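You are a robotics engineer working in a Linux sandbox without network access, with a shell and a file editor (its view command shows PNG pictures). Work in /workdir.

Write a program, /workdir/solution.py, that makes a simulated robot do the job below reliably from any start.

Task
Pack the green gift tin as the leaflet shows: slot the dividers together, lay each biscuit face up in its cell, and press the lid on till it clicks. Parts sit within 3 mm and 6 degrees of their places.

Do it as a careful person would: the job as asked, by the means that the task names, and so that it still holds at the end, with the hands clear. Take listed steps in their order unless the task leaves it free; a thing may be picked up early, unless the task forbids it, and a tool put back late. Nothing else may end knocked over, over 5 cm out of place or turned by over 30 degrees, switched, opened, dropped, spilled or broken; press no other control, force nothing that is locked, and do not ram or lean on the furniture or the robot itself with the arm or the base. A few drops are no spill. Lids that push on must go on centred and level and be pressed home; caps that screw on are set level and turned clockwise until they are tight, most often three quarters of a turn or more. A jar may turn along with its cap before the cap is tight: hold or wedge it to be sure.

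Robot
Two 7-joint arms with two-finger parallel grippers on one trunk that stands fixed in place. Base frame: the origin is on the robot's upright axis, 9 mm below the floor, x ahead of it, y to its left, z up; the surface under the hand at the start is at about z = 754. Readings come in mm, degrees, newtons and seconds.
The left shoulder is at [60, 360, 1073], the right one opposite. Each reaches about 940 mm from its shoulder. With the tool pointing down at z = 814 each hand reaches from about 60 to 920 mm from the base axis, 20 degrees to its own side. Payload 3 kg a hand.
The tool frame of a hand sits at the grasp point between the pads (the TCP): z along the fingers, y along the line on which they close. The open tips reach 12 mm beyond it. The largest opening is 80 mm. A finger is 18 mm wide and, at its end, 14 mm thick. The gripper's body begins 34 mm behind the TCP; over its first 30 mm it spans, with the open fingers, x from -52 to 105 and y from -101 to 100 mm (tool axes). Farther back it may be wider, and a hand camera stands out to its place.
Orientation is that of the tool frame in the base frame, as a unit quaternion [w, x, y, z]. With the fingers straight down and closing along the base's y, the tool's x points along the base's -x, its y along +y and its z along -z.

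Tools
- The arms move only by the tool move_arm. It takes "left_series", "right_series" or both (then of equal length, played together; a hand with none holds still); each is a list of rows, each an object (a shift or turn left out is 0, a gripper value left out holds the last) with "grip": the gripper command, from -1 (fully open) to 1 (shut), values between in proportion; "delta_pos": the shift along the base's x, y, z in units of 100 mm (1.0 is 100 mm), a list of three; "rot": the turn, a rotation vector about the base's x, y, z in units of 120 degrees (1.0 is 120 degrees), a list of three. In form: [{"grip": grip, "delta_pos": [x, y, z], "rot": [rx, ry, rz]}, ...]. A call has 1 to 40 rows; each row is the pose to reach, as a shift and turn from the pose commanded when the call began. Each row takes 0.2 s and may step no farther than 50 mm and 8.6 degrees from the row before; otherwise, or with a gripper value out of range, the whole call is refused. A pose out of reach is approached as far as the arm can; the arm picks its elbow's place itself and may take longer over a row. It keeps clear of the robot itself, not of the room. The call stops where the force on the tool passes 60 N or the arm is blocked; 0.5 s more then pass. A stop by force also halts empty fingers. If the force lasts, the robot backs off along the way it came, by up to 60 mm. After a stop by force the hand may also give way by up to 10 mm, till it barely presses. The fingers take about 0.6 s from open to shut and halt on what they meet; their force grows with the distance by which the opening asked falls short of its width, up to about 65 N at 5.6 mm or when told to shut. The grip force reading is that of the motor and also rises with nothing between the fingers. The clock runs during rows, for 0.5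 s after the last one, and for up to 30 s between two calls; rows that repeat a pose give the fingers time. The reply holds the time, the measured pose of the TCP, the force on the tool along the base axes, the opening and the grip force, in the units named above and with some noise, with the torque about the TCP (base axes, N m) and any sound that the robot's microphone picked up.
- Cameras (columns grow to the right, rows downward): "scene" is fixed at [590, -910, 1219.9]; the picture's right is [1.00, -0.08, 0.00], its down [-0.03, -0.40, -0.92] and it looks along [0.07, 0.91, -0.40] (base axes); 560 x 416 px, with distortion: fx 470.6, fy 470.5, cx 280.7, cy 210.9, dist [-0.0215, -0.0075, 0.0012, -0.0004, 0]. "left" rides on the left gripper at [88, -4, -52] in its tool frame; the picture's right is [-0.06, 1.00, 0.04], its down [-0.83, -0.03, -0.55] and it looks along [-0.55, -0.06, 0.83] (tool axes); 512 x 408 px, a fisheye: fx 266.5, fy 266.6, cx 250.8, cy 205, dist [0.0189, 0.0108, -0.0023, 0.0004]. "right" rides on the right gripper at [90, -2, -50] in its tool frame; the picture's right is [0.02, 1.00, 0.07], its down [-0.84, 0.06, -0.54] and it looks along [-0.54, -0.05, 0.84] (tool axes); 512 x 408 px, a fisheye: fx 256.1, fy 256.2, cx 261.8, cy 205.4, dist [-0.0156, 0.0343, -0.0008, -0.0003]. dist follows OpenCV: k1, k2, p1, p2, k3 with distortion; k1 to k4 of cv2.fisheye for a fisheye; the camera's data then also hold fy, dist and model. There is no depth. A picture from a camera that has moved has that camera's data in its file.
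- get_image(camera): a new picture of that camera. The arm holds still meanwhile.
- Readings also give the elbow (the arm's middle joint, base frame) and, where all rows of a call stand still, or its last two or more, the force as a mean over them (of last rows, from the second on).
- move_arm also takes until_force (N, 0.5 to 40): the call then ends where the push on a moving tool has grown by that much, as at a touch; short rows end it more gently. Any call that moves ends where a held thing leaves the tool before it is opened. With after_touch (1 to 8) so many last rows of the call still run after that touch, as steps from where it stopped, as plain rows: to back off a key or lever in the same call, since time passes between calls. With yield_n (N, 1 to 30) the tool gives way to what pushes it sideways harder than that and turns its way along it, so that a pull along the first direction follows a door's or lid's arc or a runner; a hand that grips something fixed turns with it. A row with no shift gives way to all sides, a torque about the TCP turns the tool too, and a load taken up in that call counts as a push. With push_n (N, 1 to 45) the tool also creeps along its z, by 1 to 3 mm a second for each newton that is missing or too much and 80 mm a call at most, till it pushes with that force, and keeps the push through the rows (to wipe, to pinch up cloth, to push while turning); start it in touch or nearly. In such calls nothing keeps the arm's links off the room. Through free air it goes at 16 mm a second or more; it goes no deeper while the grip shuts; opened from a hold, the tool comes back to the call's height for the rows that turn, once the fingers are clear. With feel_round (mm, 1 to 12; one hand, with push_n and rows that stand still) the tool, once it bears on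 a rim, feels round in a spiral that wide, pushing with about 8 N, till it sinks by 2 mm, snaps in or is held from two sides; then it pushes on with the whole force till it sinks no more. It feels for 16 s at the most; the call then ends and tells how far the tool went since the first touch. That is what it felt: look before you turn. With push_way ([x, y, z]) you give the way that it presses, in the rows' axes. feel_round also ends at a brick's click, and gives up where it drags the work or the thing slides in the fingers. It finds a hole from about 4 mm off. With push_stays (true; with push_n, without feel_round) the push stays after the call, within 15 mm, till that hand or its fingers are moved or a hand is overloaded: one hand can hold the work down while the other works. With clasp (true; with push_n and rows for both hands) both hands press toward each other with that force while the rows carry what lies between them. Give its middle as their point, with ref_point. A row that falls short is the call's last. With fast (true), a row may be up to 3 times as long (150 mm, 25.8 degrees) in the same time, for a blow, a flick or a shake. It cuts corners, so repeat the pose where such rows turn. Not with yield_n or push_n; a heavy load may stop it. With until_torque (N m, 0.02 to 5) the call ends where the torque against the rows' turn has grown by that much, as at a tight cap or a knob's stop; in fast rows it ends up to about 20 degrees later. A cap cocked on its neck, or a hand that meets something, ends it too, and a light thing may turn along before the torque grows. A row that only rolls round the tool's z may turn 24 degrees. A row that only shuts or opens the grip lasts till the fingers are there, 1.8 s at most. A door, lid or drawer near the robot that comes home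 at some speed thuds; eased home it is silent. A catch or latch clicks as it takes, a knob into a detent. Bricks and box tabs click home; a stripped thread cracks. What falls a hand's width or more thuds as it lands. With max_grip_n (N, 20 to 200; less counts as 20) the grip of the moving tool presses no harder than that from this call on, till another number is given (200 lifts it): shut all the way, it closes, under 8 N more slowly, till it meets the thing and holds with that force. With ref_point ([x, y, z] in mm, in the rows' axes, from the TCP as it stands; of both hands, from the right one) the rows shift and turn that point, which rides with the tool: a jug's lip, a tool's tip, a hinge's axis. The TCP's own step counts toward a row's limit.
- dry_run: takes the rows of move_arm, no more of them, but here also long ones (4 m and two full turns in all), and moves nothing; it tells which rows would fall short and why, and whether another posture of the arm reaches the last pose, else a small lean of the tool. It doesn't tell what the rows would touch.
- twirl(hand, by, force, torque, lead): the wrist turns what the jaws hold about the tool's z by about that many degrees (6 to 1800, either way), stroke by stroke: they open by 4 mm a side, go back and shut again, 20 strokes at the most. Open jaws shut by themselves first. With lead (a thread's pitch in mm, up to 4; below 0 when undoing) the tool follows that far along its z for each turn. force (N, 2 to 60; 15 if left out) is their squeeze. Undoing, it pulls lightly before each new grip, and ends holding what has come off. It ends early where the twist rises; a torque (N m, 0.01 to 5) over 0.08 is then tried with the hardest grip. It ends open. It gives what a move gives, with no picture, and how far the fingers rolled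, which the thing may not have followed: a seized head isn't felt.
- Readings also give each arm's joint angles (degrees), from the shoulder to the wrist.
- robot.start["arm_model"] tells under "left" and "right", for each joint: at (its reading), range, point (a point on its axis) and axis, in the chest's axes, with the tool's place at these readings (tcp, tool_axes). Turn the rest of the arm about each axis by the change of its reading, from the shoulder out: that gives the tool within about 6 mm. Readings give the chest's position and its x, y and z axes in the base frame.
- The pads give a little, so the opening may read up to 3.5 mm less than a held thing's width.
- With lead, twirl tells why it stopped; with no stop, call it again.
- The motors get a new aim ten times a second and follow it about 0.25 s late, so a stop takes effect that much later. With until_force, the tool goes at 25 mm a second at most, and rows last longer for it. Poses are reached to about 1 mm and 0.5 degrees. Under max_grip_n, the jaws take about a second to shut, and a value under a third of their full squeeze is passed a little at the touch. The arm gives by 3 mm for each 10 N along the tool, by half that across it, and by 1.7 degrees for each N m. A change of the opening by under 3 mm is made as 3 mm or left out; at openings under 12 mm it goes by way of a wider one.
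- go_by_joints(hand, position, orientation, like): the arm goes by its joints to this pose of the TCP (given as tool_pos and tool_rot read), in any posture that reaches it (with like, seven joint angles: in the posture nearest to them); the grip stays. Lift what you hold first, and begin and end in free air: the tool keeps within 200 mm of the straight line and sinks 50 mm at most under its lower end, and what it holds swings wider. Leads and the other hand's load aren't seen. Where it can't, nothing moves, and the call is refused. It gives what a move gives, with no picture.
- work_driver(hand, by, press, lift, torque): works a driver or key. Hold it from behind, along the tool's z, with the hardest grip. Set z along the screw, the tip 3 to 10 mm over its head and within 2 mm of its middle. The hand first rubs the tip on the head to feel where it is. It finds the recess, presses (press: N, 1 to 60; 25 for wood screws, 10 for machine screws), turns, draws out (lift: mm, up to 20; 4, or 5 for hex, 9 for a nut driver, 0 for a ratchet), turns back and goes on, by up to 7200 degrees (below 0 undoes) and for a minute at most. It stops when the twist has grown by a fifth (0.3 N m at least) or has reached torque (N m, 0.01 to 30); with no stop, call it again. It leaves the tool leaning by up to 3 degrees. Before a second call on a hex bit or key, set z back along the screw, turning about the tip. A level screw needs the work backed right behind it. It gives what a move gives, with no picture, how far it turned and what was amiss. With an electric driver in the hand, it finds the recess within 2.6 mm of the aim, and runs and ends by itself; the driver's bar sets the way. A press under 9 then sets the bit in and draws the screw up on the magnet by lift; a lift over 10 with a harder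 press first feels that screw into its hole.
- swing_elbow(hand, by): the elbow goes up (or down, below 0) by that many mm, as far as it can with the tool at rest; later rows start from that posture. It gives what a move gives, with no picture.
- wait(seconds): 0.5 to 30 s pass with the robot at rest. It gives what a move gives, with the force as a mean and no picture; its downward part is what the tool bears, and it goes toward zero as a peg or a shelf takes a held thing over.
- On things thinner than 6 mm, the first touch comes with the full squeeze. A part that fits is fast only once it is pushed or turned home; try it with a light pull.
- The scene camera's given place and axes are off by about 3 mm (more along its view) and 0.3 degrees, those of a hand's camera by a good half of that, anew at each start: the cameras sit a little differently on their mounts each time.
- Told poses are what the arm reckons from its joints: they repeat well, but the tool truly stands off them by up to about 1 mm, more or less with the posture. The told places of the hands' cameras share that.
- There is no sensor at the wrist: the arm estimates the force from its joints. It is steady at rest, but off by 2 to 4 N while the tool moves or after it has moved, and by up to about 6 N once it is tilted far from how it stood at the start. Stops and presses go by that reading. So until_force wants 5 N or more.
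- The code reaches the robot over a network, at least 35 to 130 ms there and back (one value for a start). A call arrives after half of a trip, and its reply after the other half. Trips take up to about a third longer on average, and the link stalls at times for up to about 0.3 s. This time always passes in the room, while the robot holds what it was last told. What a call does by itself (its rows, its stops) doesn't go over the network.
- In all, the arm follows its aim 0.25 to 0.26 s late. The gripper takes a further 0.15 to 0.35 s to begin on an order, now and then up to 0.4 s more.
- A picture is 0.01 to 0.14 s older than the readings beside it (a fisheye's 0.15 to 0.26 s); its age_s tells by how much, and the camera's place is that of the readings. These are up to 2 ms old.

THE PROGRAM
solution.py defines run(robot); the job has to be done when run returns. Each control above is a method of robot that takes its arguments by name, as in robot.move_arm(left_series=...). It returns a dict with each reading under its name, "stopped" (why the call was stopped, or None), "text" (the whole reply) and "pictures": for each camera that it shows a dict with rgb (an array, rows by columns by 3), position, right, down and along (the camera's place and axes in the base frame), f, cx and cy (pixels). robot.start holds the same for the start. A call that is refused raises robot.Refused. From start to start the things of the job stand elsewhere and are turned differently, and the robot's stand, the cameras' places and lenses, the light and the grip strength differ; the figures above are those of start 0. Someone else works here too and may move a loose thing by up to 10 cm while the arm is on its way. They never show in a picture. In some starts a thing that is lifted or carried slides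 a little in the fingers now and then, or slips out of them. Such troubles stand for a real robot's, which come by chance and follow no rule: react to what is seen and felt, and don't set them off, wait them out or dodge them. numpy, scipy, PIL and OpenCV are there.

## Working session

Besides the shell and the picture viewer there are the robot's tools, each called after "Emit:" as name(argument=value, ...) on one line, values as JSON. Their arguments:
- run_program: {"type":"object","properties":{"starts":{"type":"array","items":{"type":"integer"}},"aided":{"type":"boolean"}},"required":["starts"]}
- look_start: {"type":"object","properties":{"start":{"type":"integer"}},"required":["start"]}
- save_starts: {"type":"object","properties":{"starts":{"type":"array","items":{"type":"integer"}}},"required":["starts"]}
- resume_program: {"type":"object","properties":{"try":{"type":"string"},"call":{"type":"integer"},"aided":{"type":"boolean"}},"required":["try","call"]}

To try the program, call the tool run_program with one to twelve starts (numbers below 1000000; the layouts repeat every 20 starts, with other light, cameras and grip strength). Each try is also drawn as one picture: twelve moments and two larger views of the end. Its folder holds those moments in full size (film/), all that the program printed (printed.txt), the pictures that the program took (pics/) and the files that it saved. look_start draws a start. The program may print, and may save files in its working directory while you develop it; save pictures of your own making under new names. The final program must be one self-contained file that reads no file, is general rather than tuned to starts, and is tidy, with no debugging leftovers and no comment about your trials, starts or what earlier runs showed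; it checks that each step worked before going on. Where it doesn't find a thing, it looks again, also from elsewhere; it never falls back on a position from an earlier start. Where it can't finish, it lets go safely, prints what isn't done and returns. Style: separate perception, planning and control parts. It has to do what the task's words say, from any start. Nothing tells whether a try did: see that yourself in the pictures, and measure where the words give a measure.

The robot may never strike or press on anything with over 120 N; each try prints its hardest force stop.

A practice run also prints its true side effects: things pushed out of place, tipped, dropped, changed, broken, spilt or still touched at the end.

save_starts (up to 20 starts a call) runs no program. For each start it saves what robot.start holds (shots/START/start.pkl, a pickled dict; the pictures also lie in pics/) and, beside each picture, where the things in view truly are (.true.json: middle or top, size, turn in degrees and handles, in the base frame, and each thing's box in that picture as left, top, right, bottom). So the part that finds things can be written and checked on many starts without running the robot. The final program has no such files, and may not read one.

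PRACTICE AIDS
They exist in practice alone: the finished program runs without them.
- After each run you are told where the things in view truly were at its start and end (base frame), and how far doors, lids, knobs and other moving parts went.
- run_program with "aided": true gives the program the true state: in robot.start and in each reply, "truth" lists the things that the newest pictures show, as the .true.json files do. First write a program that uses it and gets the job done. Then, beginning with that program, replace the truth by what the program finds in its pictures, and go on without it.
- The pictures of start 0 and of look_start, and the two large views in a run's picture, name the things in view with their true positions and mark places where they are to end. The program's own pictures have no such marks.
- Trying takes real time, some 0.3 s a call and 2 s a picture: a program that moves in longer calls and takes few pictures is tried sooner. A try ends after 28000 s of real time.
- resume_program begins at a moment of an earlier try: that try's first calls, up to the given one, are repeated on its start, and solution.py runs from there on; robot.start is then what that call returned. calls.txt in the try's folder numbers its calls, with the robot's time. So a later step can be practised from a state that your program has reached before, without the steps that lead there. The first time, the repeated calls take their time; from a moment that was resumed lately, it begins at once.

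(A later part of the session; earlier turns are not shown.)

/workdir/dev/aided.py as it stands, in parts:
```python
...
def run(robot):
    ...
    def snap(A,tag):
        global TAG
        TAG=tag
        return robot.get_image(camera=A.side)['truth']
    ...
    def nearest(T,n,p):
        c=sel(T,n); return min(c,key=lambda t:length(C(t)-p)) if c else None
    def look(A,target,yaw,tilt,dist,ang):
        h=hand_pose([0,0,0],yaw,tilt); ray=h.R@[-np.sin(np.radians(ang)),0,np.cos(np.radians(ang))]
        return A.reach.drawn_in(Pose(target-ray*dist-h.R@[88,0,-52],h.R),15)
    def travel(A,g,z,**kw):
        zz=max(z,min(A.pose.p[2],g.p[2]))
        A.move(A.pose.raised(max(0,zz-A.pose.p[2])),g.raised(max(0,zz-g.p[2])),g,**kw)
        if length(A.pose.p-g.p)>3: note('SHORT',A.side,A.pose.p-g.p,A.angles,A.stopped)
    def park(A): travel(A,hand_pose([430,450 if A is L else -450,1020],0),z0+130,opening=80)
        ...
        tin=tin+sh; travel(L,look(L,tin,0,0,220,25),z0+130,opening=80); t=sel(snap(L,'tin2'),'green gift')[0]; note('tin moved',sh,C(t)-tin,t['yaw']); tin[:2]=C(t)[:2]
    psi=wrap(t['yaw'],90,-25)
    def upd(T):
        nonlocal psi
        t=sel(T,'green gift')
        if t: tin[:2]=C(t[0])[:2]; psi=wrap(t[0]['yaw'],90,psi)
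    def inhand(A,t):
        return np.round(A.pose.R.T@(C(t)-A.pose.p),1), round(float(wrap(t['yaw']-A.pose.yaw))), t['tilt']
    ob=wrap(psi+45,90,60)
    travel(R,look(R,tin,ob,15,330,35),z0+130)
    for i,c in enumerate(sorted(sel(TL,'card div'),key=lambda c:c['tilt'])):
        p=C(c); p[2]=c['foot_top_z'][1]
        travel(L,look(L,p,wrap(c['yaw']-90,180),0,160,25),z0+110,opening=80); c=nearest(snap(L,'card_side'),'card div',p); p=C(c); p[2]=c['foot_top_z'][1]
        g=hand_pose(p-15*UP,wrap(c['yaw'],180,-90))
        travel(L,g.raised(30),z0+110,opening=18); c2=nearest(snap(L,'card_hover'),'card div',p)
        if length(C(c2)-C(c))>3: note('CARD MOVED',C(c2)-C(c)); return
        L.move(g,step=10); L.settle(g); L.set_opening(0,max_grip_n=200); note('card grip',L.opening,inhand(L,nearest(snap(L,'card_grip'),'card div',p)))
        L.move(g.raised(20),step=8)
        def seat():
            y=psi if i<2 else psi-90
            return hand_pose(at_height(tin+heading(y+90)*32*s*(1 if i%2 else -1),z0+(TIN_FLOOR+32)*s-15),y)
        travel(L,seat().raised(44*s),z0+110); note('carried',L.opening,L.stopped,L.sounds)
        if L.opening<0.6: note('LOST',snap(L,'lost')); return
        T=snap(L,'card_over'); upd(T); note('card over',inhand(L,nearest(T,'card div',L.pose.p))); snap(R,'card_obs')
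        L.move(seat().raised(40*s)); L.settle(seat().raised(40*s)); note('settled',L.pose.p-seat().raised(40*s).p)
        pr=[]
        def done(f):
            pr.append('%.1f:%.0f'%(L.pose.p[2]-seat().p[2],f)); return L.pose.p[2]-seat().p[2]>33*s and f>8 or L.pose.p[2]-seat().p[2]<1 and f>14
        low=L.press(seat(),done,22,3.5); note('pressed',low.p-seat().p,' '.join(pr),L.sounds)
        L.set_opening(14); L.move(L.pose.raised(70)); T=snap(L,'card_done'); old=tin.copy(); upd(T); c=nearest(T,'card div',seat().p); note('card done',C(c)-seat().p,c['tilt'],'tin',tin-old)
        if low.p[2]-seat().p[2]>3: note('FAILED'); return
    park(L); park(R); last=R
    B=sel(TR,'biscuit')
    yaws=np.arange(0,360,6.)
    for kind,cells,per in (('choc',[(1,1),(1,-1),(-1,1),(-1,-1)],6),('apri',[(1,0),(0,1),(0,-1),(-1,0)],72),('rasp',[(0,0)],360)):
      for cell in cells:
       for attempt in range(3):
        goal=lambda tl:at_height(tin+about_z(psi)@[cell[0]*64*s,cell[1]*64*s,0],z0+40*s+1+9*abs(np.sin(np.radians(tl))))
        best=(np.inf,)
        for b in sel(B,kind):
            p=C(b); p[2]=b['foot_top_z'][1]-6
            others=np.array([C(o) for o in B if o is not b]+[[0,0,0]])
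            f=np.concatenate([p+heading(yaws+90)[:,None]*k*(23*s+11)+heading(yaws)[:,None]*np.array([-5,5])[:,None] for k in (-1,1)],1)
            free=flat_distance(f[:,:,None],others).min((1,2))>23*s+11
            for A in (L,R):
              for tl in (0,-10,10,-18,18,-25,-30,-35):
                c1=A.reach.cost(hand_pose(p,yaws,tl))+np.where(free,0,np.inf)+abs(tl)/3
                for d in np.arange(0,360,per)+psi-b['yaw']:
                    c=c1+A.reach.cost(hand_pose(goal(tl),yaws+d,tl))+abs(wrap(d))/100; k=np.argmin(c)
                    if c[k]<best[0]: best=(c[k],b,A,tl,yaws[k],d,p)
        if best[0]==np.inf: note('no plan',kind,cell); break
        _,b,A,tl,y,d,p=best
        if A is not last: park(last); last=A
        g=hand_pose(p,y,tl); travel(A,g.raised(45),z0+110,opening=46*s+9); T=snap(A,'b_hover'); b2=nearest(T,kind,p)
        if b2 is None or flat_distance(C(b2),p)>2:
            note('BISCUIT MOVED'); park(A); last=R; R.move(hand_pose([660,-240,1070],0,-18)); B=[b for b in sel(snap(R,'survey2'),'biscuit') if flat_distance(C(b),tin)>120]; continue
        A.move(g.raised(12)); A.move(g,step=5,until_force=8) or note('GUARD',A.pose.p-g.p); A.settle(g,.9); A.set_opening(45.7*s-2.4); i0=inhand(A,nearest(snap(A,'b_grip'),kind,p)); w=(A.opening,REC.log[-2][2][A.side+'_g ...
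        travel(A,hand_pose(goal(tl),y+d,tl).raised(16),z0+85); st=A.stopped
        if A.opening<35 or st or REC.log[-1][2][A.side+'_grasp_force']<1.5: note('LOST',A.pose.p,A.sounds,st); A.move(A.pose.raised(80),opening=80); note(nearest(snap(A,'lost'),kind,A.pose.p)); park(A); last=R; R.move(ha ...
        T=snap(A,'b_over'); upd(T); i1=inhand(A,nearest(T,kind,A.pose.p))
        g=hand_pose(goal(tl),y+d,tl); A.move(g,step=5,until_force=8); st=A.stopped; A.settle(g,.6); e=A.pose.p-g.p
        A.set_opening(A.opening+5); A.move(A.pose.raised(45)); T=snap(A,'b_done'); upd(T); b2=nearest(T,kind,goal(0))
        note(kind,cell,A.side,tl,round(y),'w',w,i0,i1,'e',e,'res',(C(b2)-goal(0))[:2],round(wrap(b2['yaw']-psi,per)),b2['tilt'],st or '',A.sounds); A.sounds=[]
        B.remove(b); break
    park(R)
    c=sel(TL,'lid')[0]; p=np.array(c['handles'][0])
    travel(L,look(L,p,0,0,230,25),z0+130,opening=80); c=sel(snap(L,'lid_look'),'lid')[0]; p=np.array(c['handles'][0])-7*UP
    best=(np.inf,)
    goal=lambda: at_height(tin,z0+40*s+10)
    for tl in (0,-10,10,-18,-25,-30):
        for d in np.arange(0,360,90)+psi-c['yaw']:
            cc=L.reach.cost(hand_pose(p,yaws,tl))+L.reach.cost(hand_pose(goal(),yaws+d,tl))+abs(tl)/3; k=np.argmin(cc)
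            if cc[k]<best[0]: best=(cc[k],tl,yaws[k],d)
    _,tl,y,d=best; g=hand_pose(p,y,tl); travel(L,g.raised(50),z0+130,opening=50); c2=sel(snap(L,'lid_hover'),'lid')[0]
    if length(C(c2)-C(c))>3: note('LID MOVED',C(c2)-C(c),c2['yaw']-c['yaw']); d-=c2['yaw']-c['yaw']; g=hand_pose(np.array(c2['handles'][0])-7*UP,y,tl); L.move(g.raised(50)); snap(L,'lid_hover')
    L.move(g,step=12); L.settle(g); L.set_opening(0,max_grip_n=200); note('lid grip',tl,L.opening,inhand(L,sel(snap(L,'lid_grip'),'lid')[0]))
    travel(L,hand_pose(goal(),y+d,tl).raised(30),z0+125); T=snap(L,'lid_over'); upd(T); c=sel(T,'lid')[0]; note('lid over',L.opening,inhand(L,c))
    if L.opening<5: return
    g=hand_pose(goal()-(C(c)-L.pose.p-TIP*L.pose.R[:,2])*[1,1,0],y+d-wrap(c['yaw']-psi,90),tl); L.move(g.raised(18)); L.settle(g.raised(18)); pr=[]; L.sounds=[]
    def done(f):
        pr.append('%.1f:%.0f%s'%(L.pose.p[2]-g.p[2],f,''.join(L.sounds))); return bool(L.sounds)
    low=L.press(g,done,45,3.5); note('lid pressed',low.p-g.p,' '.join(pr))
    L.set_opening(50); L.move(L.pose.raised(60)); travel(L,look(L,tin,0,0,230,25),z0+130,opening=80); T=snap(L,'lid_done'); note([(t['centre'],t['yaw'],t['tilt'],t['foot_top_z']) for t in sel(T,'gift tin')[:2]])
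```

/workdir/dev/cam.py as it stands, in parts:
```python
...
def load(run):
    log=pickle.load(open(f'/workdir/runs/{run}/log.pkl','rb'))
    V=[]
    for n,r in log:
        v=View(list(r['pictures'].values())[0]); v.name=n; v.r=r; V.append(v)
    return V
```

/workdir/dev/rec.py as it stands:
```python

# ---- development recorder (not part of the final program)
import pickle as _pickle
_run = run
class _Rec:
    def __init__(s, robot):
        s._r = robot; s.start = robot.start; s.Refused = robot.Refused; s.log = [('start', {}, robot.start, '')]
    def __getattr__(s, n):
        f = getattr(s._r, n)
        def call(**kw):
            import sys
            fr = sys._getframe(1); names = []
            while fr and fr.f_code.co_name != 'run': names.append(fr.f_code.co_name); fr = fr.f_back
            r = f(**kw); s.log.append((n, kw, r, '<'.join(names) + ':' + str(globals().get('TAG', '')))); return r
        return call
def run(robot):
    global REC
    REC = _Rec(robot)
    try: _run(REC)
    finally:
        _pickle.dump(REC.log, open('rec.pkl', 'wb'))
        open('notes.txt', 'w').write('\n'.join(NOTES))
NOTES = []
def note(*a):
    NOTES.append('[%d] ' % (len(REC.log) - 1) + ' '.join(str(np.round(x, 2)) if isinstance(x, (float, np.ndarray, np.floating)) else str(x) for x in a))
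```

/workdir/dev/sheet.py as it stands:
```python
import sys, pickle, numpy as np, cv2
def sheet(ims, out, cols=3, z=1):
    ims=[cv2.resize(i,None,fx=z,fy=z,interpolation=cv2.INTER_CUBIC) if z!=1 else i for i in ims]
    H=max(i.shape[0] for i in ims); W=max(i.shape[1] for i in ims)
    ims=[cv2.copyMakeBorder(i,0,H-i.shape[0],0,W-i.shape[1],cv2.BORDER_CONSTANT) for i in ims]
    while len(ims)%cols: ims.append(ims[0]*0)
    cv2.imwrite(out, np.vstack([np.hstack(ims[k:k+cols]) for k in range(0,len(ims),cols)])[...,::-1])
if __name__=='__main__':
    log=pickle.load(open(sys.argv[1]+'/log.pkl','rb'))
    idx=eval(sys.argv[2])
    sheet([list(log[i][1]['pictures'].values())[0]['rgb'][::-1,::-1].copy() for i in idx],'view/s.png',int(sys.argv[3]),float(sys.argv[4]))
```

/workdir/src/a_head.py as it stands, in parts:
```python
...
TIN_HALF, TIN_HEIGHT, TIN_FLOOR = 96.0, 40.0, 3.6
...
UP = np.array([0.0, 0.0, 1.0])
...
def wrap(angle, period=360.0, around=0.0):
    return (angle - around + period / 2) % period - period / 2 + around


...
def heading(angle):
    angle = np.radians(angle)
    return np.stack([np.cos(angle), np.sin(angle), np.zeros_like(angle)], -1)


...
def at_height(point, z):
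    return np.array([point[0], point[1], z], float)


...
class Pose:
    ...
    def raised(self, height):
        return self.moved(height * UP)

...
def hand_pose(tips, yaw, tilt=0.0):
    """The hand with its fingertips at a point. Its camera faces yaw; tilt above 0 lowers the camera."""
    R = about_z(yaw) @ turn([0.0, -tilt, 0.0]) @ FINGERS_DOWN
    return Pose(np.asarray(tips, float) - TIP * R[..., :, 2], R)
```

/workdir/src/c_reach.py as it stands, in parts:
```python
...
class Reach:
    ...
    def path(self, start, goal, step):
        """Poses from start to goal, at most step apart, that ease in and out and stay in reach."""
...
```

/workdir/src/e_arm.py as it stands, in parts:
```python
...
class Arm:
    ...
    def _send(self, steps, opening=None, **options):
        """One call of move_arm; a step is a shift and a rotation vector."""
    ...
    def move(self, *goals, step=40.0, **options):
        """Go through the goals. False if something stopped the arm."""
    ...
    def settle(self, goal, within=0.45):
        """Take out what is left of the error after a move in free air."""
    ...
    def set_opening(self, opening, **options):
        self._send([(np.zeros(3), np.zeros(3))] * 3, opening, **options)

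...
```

View /workdir/view/s.png

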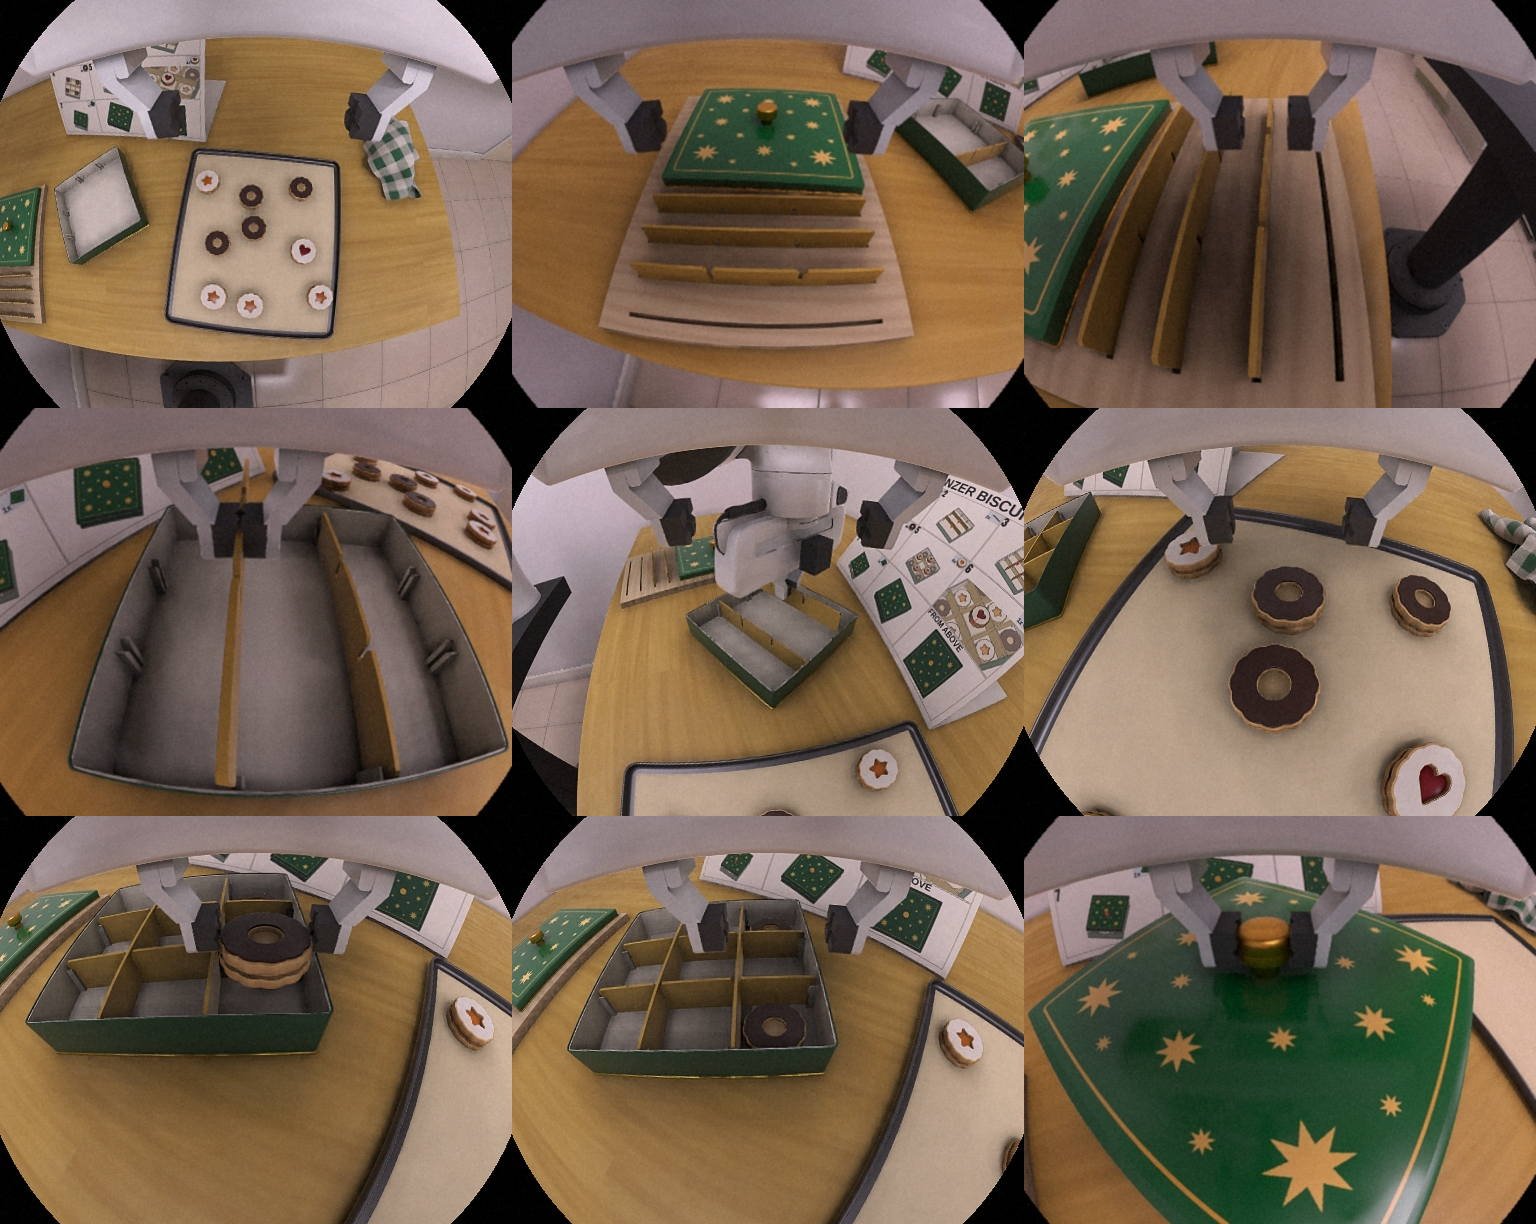

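```bash
cd /workdir && cat > dev/rel.py <<'E'
import pickle,numpy as np,sys,glob
out=[]
for f in sorted(glob.glob('runs/012_*/rec.pkl')):
    log=pickle.load(open(f,'rb'))
    for i,l in enumerate(log):
        if l[0]=='get_image' and l[3].endswith('b_done'):
            s=l[1]['camera']; a,b=log[i-3][2],log[i-1][2]
            p=np.array(a[s+'_tool_pos'])
            def nb(r): return min([t for t in r['truth'] if 'biscuit' in t['name']],key=lambda t:np.linalg.norm((np.array(t['centre'])-p)[:2]))
            def tin(r): return [t for t in r['truth'] if 'green gift' in t['name']][0]
            d=np.array(nb(b)['centre'])-nb(a)['centre']; e=np.array(tin(b)['centre'])-tin(a)['centre']
            out.append((f[14:17],d[:2].tolist(),d[2],e[:2].tolist(),tin(b)['yaw']-tin(a)['yaw'],round(p[2]-12-tin(a)['foot_top_z'][1],1)))
print(len(out))
for o in out:
    if np.abs(o[1]).max()>1 or np.abs(o[3]).max()>0 or o[4]: print(o)
print(np.std([o[1] for o in out],0))
E
python dev/rel.py
```

```text
60
('100', [0.0, 0.0], np.float64(-29.0), [0.0, 1.0], 0.0, np.float64(2.0))
('100', [0.0, 1.0], np.float64(-27.0), [0.0, -1.0], 0.0, np.float64(0.5))
('102', [0.0, -1.0], np.float64(-27.0), [0.0, 1.0], 0.0, np.float64(0.8))
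('103', [0.0, -1.0], np.float64(-26.0), [1.0, -3.0], 0.0, np.float64(-0.2))
('103', [0.0, 0.0], np.float64(-27.0), [0.0, -1.0], 0.0, np.float64(-0.2))
('103', [0.0, 0.0], np.float64(-27.0), [-1.0, -1.0], 0.0, np.float64(0.1))
('109', [0.0, -1.0], np.float64(-24.0), [2.0, -4.0], 1.0, np.float64(-0.3))
('109', [0.0, 0.0], np.float64(-26.0), [0.0, 1.0], 0.0, np.float64(0.0))
[0.21794495 0.36514837]
```

```bash
cd /workdir && python -c "
import pickle,numpy as np,sys,cv2
sys.path.insert(0,'dev')
from sheet import sheet
def pic(l): return list(l[2]['pictures'].values())[0]['rgb'][::-1,::-1].copy()
def get(log,tag,k): return pic([l for l in log if l[0]=='get_image' and l[3].endswith(':'+tag)][k])
log=pickle.load(open('runs/012_start109/rec.pkl','rb'))
g=lambda im:(255*(im/255.)**0.6).astype(np.uint8)
a=get(log,'survey',1); b=get(log,'card_hover',1); c=get(log,'card_over',1); d=get(log,'b_over',1)
ims=[a[65:155,115:205],a[65:155,325:415],b[75:165,165:255],c[300:390,50:140],d[150:240,280:370],get(log,'b_hover',1)[232:322,205:295]]
sheet([g(i) for i in ims],'view/s.png',3,5)
"
```

```text
(no output)
```

View /workdir/view/s.png

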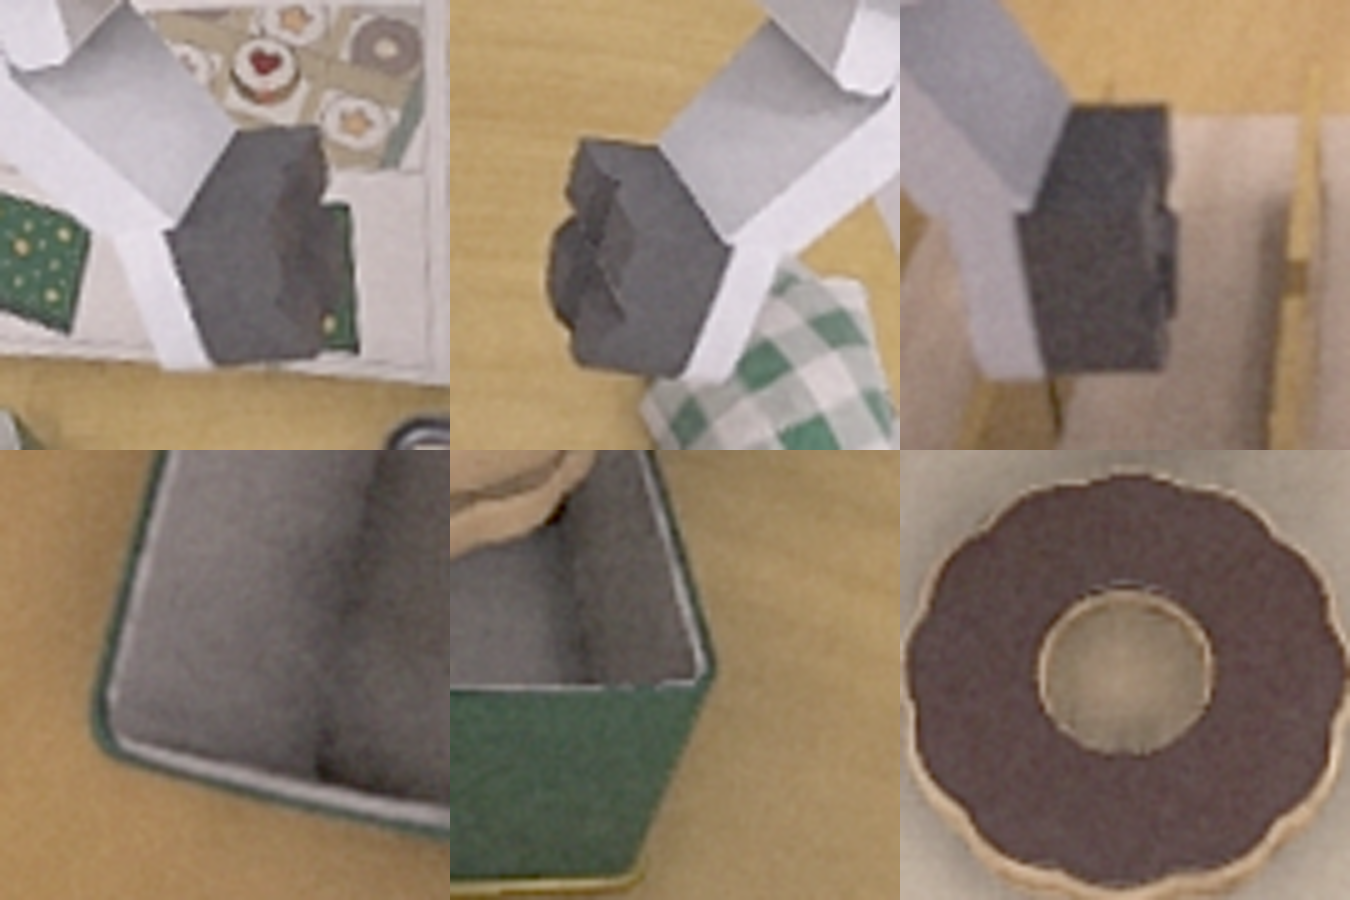

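```bash
cd /workdir && python - <<'E'
s=open('dev/aided.py').read()
s=s.replace("""    ob=wrap(psi+45,90,60)
    travel(R,look(R,tin,ob,15,330,35),z0+130)
""","")
s=s.replace("; snap(R,'card_obs')","")
s=s.replace("g=hand_pose(p-15*UP,wrap(c['yaw'],180,-90))","sft=max(0,93*s-90); g=hand_pose(p-15*UP-sft*heading(wrap(c['yaw'],180,-90)),wrap(c['yaw'],180,-90))")
s=s.replace("at_height(tin+heading(y+90)*32*s*(1 if i%2 else -1),","at_height(tin-sft*heading(y)+heading(y+90)*32*s*(1 if i%2 else -1),")
s=s.replace("if low.p[2]-seat().p[2]>3:","if low.p[2]-seat().p[2]>7:").replace("raised(44*s)","raised(50*s)").replace("raised(40*s)","raised(44*s)")
s=s.replace("z0+40*s+1+9*abs","z0+40*s+3+9*abs").replace("p[2]=b['foot_top_z'][1]-6","p[2]=b['foot_top_z'][1]-11*s")
s=s.replace("g=hand_pose(p,y,tl); travel(A,g.raised(45)","g=hand_pose(p+UP*7*abs(np.sin(np.radians(tl))),y,tl); travel(A,g.raised(50)")
s=s.replace(".raised(16),z0+85)",".raised(40),z0+85)").replace("A.move(g,step=5,until_force=8); st=A.stopped","A.move(g.raised(8)); A.move(g,step=5,until_force=8); st=A.stopped").replace("A.move(A.pose.raised(45)); T=snap(A,'b_done')","A.move(A.pose.raised(70)); T=snap(A,'b_done')")
s=s.replace("""        B.remove(b); break
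""","""        if tl==0 and cell in ((-1,-1),(-1,0),(0,0)):
            for sgn in (1,-1):
                tr=lambda: nearest(REC.log[-1][2]['truth'],kind,goal(0)); b0=tr()
                g=hand_pose(at_height(C(b0),z0+(TIN_FLOOR+15.3)*s),y+d); A.move(g.raised(40),opening=0); A.set_opening(0); A.move(g.raised(4)); A.settle(g.raised(4)); f0=A.force[2]; pr=[]
                aim=A.pose.p[2]
                for k in range(8):
                    A._send([(-UP*1.2,UP*0)]); aim-=1.2; pr.append('%.1f/%.1f:%.1f'%(aim-g.p[2],A.pose.p[2]-g.p[2],A.force[2]-f0))
                    if A.pose.p[2]-aim>1.3: break
                p0=A.pose.p; A._send([(t*sgn*np.array([4,-3,0]),t*UP*15*sgn) for t in (.25,.5,.75,1)]); p1=A.pose.p; f1=A.force[2]-f0
                A.move(A.pose.raised(90),opening=None); A.set_opening(80); snap(A,'nudged'); b1=tr(); note('nudge',' '.join(pr),p1-p0,round(f1,1),C(b1)-C(b0),b1['yaw']-b0['yaw'])
        B.remove(b); break
""")
s=s.replace("    park(R)\n    c=sel(TL,'lid')","    park(R); travel(L,look(L,tin,-20,0,200,15),z0+130,opening=80); snap(L,'full')\n    c=sel(TL,'lid')")
s=s.replace("L.move(g,step=12); L.settle(g);","robot.get_image(camera='scene'); L.move(g,step=12); L.settle(g);")
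s=s.replace("    if L.opening<5: return\n","    if L.opening<5: return\n    robot.get_image(camera='scene')\n")
open('dev/aided.py','w').write(s)
E
cat src/a_head.py src/c_reach.py src/e_arm.py dev/aided.py dev/rec.py > solution.py && python -c "import solution"; df -h . | tail -1; du -sh runs/012_start100
```

```text
/dev/vda        252G  2.3G   79G   3% /
74M	runs/012_start100
```

Emit:
run_program(starts=[111,112,113,114,115,116,117,119], aided=true)

```text
start 111: the program ran to its end; ended at 542 s after 406 calls; force stops 0; side effects: none; picture: runs/013_start111/film.png
truly, at the start (base frame, mm): green gift tin middle [661.0, 92.0, 762.0], turned -100.0 degrees; card divider middle [521.0, 350.0, 763.0], turned 97.0 degrees; card divider middle [553.0, 354.0, 763.0], turned 97.0 degrees; card divider middle [585.0, 359.0, 763.0], turned 97.0 degrees; card divider middle [618.0, 363.0, 763.0], turned 97.0 degrees; chocolate sandwich biscuit middle [661.0, -267.0, 754.0], turned 33.0 degrees; chocolate sandwich biscuit middle [774.0, -314.0, 754.0], turned -121.0 degrees; chocolate sandwich biscuit middle [683.0, -368.0, 754.0], turned -73.0 degrees; chocolate sandwich biscuit middle [753.0, -188.0, 754.0], turned -4.0 degrees; apricot sandwich biscuit middle [772.0, -246.0, 754.0], turned -168.0 degrees; apricot sandwich biscuit middle [693.0, -173.0, 754.0], turned -160.0 degrees; apricot sandwich biscuit middle [595.0, -170.0, 754.0], turned -6.0 degrees; apricot sandwich biscuit middle [610.0, -350.0, 754.0], turned -26.0 degrees; raspberry sandwich biscuit middle [588.0, -294.0, 754.0], turned -87.0 degrees; gift tin lid middle [825.0, 455.0, 770.0], turned -174.0 degrees; divider board middle [675.0, 370.0, 749.0], turned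 -83.0 degrees
truly, at the end (base frame, mm): green gift tin middle [658.0, 93.0, 762.0], turned -100.0 degrees; gift tin lid middle [658.0, 93.0, 789.0], turned 170.0 degrees; divider board middle [675.0, 370.0, 749.0], turned -83.0 degrees; gift tin leaflet middle [1037.0, 72.0, 881.0], turned -79.0 degrees; small baking tray middle [679.0, -261.0, 748.0], turned -88.0 degrees

start 112: the program ran to its end; ended at 448 s after 328 calls; force stops 0; side effects: linzer apricot broken; linzer raspberry broken; picture: runs/013_start112/film.png
truly, at the start (base frame, mm): green gift tin middle [698.0, 232.0, 756.0], turned -101.0 degrees; card divider middle [441.0, 521.0, 757.0], turned 88.0 degrees; card divider middle [472.0, 519.0, 757.0], turned 88.0 degrees; card divider middle [504.0, 518.0, 757.0], turned 88.0 degrees; card divider middle [535.0, 517.0, 757.0], turned 88.0 degrees; chocolate sandwich biscuit middle [594.0, -53.0, 748.0], turned -111.0 degrees; chocolate sandwich biscuit middle [564.0, -153.0, 748.0], turned 99.0 degrees; chocolate sandwich biscuit middle [668.0, -226.0, 748.0], turned 59.0 degrees; chocolate sandwich biscuit middle [762.0, -121.0, 748.0], turned -16.0 degrees; apricot sandwich biscuit middle [597.0, -198.0, 748.0], turned 151.0 degrees; apricot sandwich biscuit middle [740.0, -38.0, 748.0], turned 77.0 degrees; apricot sandwich biscuit middle [679.0, -152.0, 748.0], turned 173.0 degrees; apricot sandwich biscuit middle [744.0, -209.0, 748.0], turned -156.0 degrees; raspberry sandwich biscuit middle [653.0, -61.0, 748.0], turned 80.0 degrees; gift tin lid middle [660.0, 513.0, 767.0], turned 88.0 degrees; small baking tray middle [669.0, -128.0, 743.0], turned -89.0 degrees
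truly, at the end (base frame, mm): green gift tin middle [695.0, 233.0, 756.0], turned -100.0 degrees; apricot sandwich biscuit middle [-10988.0, 21164.0, -60001.0], turned -156.0 degrees; raspberry sandwich biscuit middle [-11107.0, 22157.0, -60001.0], turned 80.0 degrees; gift tin lid middle [695.0, 233.0, 782.0], turned 80.0 degrees; gift tin leaflet middle [968.0, 209.0, 873.0], turned -79.0 degrees; divider board middle [589.0, 515.0, 743.0], turned -92.0 degrees; small baking tray middle [673.0, -123.0, 743.0], turned -88.0 degrees

start 113: the program ran to its end; ended at 96 s after 65 calls; force stops 0; side effects: none; picture: runs/013_start113/film.png
truly, at the start (base frame, mm): green gift tin middle [601.0, -67.0, 756.0], turned 168.0 degrees; card divider middle [492.0, 257.0, 757.0], turned 93.0 degrees; card divider middle [526.0, 259.0, 757.0], turned 93.0 degrees; card divider middle [560.0, 261.0, 757.0], turned 93.0 degrees; card divider middle [594.0, 262.0, 757.0], turned 93.0 degrees; chocolate sandwich biscuit middle [618.0, -285.0, 748.0], turned -113.0 degrees; chocolate sandwich biscuit middle [497.0, -338.0, 748.0], turned -77.0 degrees; chocolate sandwich biscuit middle [627.0, -375.0, 748.0], turned -165.0 degrees; chocolate sandwich biscuit middle [669.0, -419.0, 748.0], turned -86.0 degrees; apricot sandwich biscuit middle [465.0, -403.0, 747.0], turned -124.0 degrees; apricot sandwich biscuit middle [552.0, -255.0, 747.0], turned 31.0 degrees; apricot sandwich biscuit middle [702.0, -310.0, 747.0], turned -102.0 degrees; apricot sandwich biscuit middle [623.0, -471.0, 747.0], turned 89.0 degrees; raspberry sandwich biscuit middle [545.0, -441.0, 747.0], turned 140.0 degrees; gift tin lid middle [762.0, 342.0, 766.0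], turned 176.0 degrees; small baking tray middle [592.0, -373.0, 742.0], turned -112.0 degrees
truly, at the end (base frame, mm): green gift tin middle [600.0, -67.0, 756.0], turned 168.0 degrees; card divider middle [593.0, -99.0, 756.0], turned 168.0 degrees; card divider middle [604.0, -20.0, 775.0], turned 164.0 degrees; card divider middle [560.0, 261.0, 757.0], turned 93.0 degrees; card divider middle [594.0, 262.0, 757.0], turned 93.0 degrees; chocolate sandwich biscuit middle [618.0, -285.0, 748.0], turned -113.0 degrees; chocolate sandwich biscuit middle [497.0, -338.0, 748.0], turned -77.0 degrees; chocolate sandwich biscuit middle [627.0, -375.0, 748.0], turned -165.0 degrees; chocolate sandwich biscuit middle [669.0, -419.0, 748.0], turned -86.0 degrees; apricot sandwich biscuit middle [465.0, -403.0, 747.0], turned -124.0 degrees; apricot sandwich biscuit middle [552.0, -255.0, 747.0], turned 31.0 degrees; apricot sandwich biscuit middle [702.0, -310.0, 747.0], turned -102.0 degrees; apricot sandwich biscuit middle [623.0, -471.0, 747.0], turned 89.0 degrees; raspberry sandwich biscuit middle [545.0, -441.0, 747.0], turned 140.0 degrees; gift tin lid middle [762.0, 342.0, 766.0], turned 176.0 degrees; divider board middle [654.0, 265.0, 743.0], turned -87.0 degrees

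start 114: the program ran to its end; ended at 513 s after 401 calls; force stops 0; side effects: none; picture: runs/013_start114/film.png
truly, at the start (base frame, mm): green gift tin middle [722.0, 47.0, 766.0], turned -93.0 degrees; card divider middle [566.0, 403.0, 767.0], turned 75.0 degrees; card divider middle [600.0, 394.0, 767.0], turned 75.0 degrees; card divider middle [635.0, 385.0, 767.0], turned 75.0 degrees; card divider middle [669.0, 375.0, 767.0], turned 75.0 degrees; chocolate sandwich biscuit middle [562.0, -194.0, 757.0], turned -86.0 degrees; chocolate sandwich biscuit middle [532.0, -348.0, 757.0], turned -177.0 degrees; chocolate sandwich biscuit middle [728.0, -179.0, 757.0], turned -175.0 degrees; chocolate sandwich biscuit middle [618.0, -278.0, 757.0], turned -107.0 degrees; apricot sandwich biscuit middle [591.0, -382.0, 756.0], turned -2.0 degrees; apricot sandwich biscuit middle [639.0, -210.0, 756.0], turned -77.0 degrees; apricot sandwich biscuit middle [521.0, -272.0, 756.0], turned 65.0 degrees; apricot sandwich biscuit middle [696.0, -404.0, 756.0], turned 16.0 degrees; raspberry sandwich biscuit middle [727.0, -290.0, 756.0], turned -9.0 degrees; gift tin lid middle [806.0, 338.0, 779.0], turned 75.0 degrees; small baking tray middle [629.0, -283.0, 750.0], turned -98.0 degrees
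truly, at the end (base frame, mm): green gift tin middle [725.0, 46.0, 766.0], turned -93.0 degrees; gift tin lid middle [725.0, 46.0, 796.0], turned 88.0 degrees; gift tin leaflet middle [1008.0, -26.0, 874.0], turned -98.0 degrees; divider board middle [731.0, 359.0, 752.0], turned -105.0 degrees; small baking tray middle [627.0, -290.0, 750.0], turned -99.0 degrees

start 115: the program ran to its end; ended at 505 s after 403 calls; force stops 0; side effects: none; picture: runs/013_start115/film.png
truly, at the start (base frame, mm): green gift tin middle [641.0, -51.0, 772.0], turned -92.0 degrees; card divider middle [452.0, 230.0, 774.0], turned 89.0 degrees; card divider middle [487.0, 229.0, 774.0], turned 89.0 degrees; card divider middle [521.0, 228.0, 774.0], turned 89.0 degrees; card divider middle [556.0, 227.0, 774.0], turned 89.0 degrees; chocolate sandwich biscuit middle [480.0, -262.0, 764.0], turned -157.0 degrees; chocolate sandwich biscuit middle [501.0, -321.0, 764.0], turned 89.0 degrees; chocolate sandwich biscuit middle [592.0, -401.0, 764.0], turned 18.0 degrees; chocolate sandwich biscuit middle [651.0, -345.0, 764.0], turned -34.0 degrees; apricot sandwich biscuit middle [484.0, -396.0, 763.0], turned -180.0 degrees; apricot sandwich biscuit middle [587.0, -243.0, 763.0], turned 164.0 degrees; apricot sandwich biscuit middle [573.0, -326.0, 763.0], turned -114.0 degrees; apricot sandwich biscuit middle [651.0, -436.0, 763.0], turned -118.0 degrees; raspberry sandwich biscuit middle [686.0, -266.0, 763.0], turned -60.0 degrees; gift tin lid middle [721.0, 293.0, 784.0], turned 148.0 degrees; small baking tray middle [578.0, -339.0, 757.0], turned -93.0 degrees
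truly, at the end (base frame, mm): green gift tin middle [643.0, -51.0, 772.0], turned -92.0 degrees; gift tin lid middle [643.0, -51.0, 802.0], turned 88.0 degrees; gift tin leaflet middle [937.0, -91.0, 887.0], turned -91.0 degrees; small baking tray middle [576.0, -346.0, 757.0], turned -93.0 degrees; divider board middle [618.0, 226.0, 759.0], turned -91.0 degrees

start 116: the program ran to its end; ended at 541 s after 404 calls; force stops 0; side effects: none; picture: runs/013_start116/film.png
truly, at the start (base frame, mm): green gift tin middle [622.0, 94.0, 756.0], turned 143.0 degrees; card divider middle [535.0, 459.0, 757.0], turned 74.0 degrees; card divider middle [564.0, 450.0, 757.0], turned 74.0 degrees; card divider middle [594.0, 441.0, 757.0], turned 74.0 degrees; card divider middle [624.0, 433.0, 757.0], turned 74.0 degrees; chocolate sandwich biscuit middle [703.0, -285.0, 749.0], turned -112.0 degrees; chocolate sandwich biscuit middle [538.0, -313.0, 749.0], turned 87.0 degrees; chocolate sandwich biscuit middle [610.0, -136.0, 749.0], turned -138.0 degrees; chocolate sandwich biscuit middle [701.0, -198.0, 749.0], turned 19.0 degrees; apricot sandwich biscuit middle [529.0, -233.0, 749.0], turned 133.0 degrees; apricot sandwich biscuit middle [613.0, -306.0, 749.0], turned 50.0 degrees; apricot sandwich biscuit middle [619.0, -211.0, 749.0], turned 143.0 degrees; apricot sandwich biscuit middle [728.0, -147.0, 749.0], turned 132.0 degrees; raspberry sandwich biscuit middle [547.0, -139.0, 749.0], turned -169.0 degrees; gift tin lid middle [843.0, 398.0, 765.0], turned 51.0 degrees; small baking tray middle [631.0, -212.0, 744.0], turned -87.0 degrees
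truly, at the end (base frame, mm): green gift tin middle [622.0, 89.0, 756.0], turned 142.0 degrees; gift tin lid middle [622.0, 89.0, 783.0], turned 52.0 degrees; gift tin leaflet middle [937.0, 25.0, 875.0], turned -94.0 degrees; small baking tray middle [632.0, -211.0, 744.0], turned -87.0 degrees; divider board middle [678.0, 416.0, 744.0], turned -106.0 degrees; green towel middle [758.0, -529.0, 763.0], its own corners [[797.0, -491.0, 741.0], [650.0, -562.0, 765.0], [783.0, -472.0, 739.0], [906.0, -518.0, 742.0]], 16% lying open

start 117: the program ran to its end; ended at 519 s after 402 calls; force stops 0; side effects: none; picture: runs/013_start117/film.png
truly, at the start (base frame, mm): green gift tin middle [714.0, 161.0, 772.0], turned -89.0 degrees; card divider middle [466.0, 421.0, 773.0], turned 87.0 degrees; card divider middle [498.0, 420.0, 773.0], turned 87.0 degrees; card divider middle [531.0, 418.0, 773.0], turned 88.0 degrees; card divider middle [563.0, 417.0, 773.0], turned 87.0 degrees; chocolate sandwich biscuit middle [707.0, -111.0, 765.0], turned 13.0 degrees; chocolate sandwich biscuit middle [528.0, -127.0, 765.0], turned -137.0 degrees; chocolate sandwich biscuit middle [638.0, -241.0, 765.0], turned -73.0 degrees; chocolate sandwich biscuit middle [712.0, -198.0, 765.0], turned -60.0 degrees; apricot sandwich biscuit middle [541.0, -221.0, 764.0], turned -25.0 degrees; apricot sandwich biscuit middle [629.0, -68.0, 764.0], turned 179.0 degrees; apricot sandwich biscuit middle [615.0, -140.0, 764.0], turned 22.0 degrees; apricot sandwich biscuit middle [704.0, -45.0, 764.0], turned -56.0 degrees; raspberry sandwich biscuit middle [528.0, -39.0, 764.0], turned -14.0 degrees; gift tin lid middle [717.0, 480.0, 783.0], turned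 117.0 degrees; small baking tray middle [630.0, -132.0, 759.0], turned -88.0 degrees
truly, at the end (base frame, mm): green gift tin middle [713.0, 162.0, 772.0], turned -89.0 degrees; gift tin lid middle [713.0, 162.0, 800.0], turned 91.0 degrees; gift tin leaflet middle [968.0, 190.0, 885.0], turned -92.0 degrees; divider board middle [618.0, 415.0, 759.0], turned -92.0 degrees; small baking tray middle [626.0, -134.0, 759.0], turned -86.0 degrees

start 119: the program ran to its end; ended at 531 s after 410 calls; force stops 0; side effects: none; picture: runs/013_start119/film.png
truly, at the start (base frame, mm): green gift tin middle [738.0, -37.0, 758.0], turned 85.0 degrees; card divider middle [517.0, 186.0, 759.0], turned 96.0 degrees; card divider middle [549.0, 189.0, 759.0], turned 96.0 degrees; card divider middle [581.0, 192.0, 759.0], turned 96.0 degrees; card divider middle [612.0, 195.0, 759.0], turned 96.0 degrees; chocolate sandwich biscuit middle [600.0, -275.0, 751.0], turned -176.0 degrees; chocolate sandwich biscuit middle [559.0, -350.0, 751.0], turned 36.0 degrees; chocolate sandwich biscuit middle [650.0, -452.0, 751.0], turned -168.0 degrees; chocolate sandwich biscuit middle [719.0, -381.0, 751.0], turned -85.0 degrees; apricot sandwich biscuit middle [562.0, -443.0, 750.0], turned 126.0 degrees; apricot sandwich biscuit middle [692.0, -299.0, 750.0], turned 154.0 degrees; apricot sandwich biscuit middle [641.0, -371.0, 750.0], turned 130.0 degrees; apricot sandwich biscuit middle [730.0, -491.0, 750.0], turned 56.0 degrees; raspberry sandwich biscuit middle [762.0, -300.0, 750.0], turned 41.0 degrees; gift tin lid middle [756.0, 274.0, 769.0], turned -48.0 degrees; small baking tray middle [665.0, -382.0, 745.0], turned -98.0 degrees
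truly, at the end (base frame, mm): green gift tin middle [710.0, -32.0, 758.0], turned 87.0 degrees; gift tin lid middle [710.0, -32.0, 785.0], turned -93.0 degrees; gift tin leaflet middle [968.0, -116.0, 863.0], turned -83.0 degrees; divider board middle [669.0, 200.0, 746.0], turned -84.0 degrees; small baking tray middle [663.0, -376.0, 745.0], turned -99.0 degrees
```

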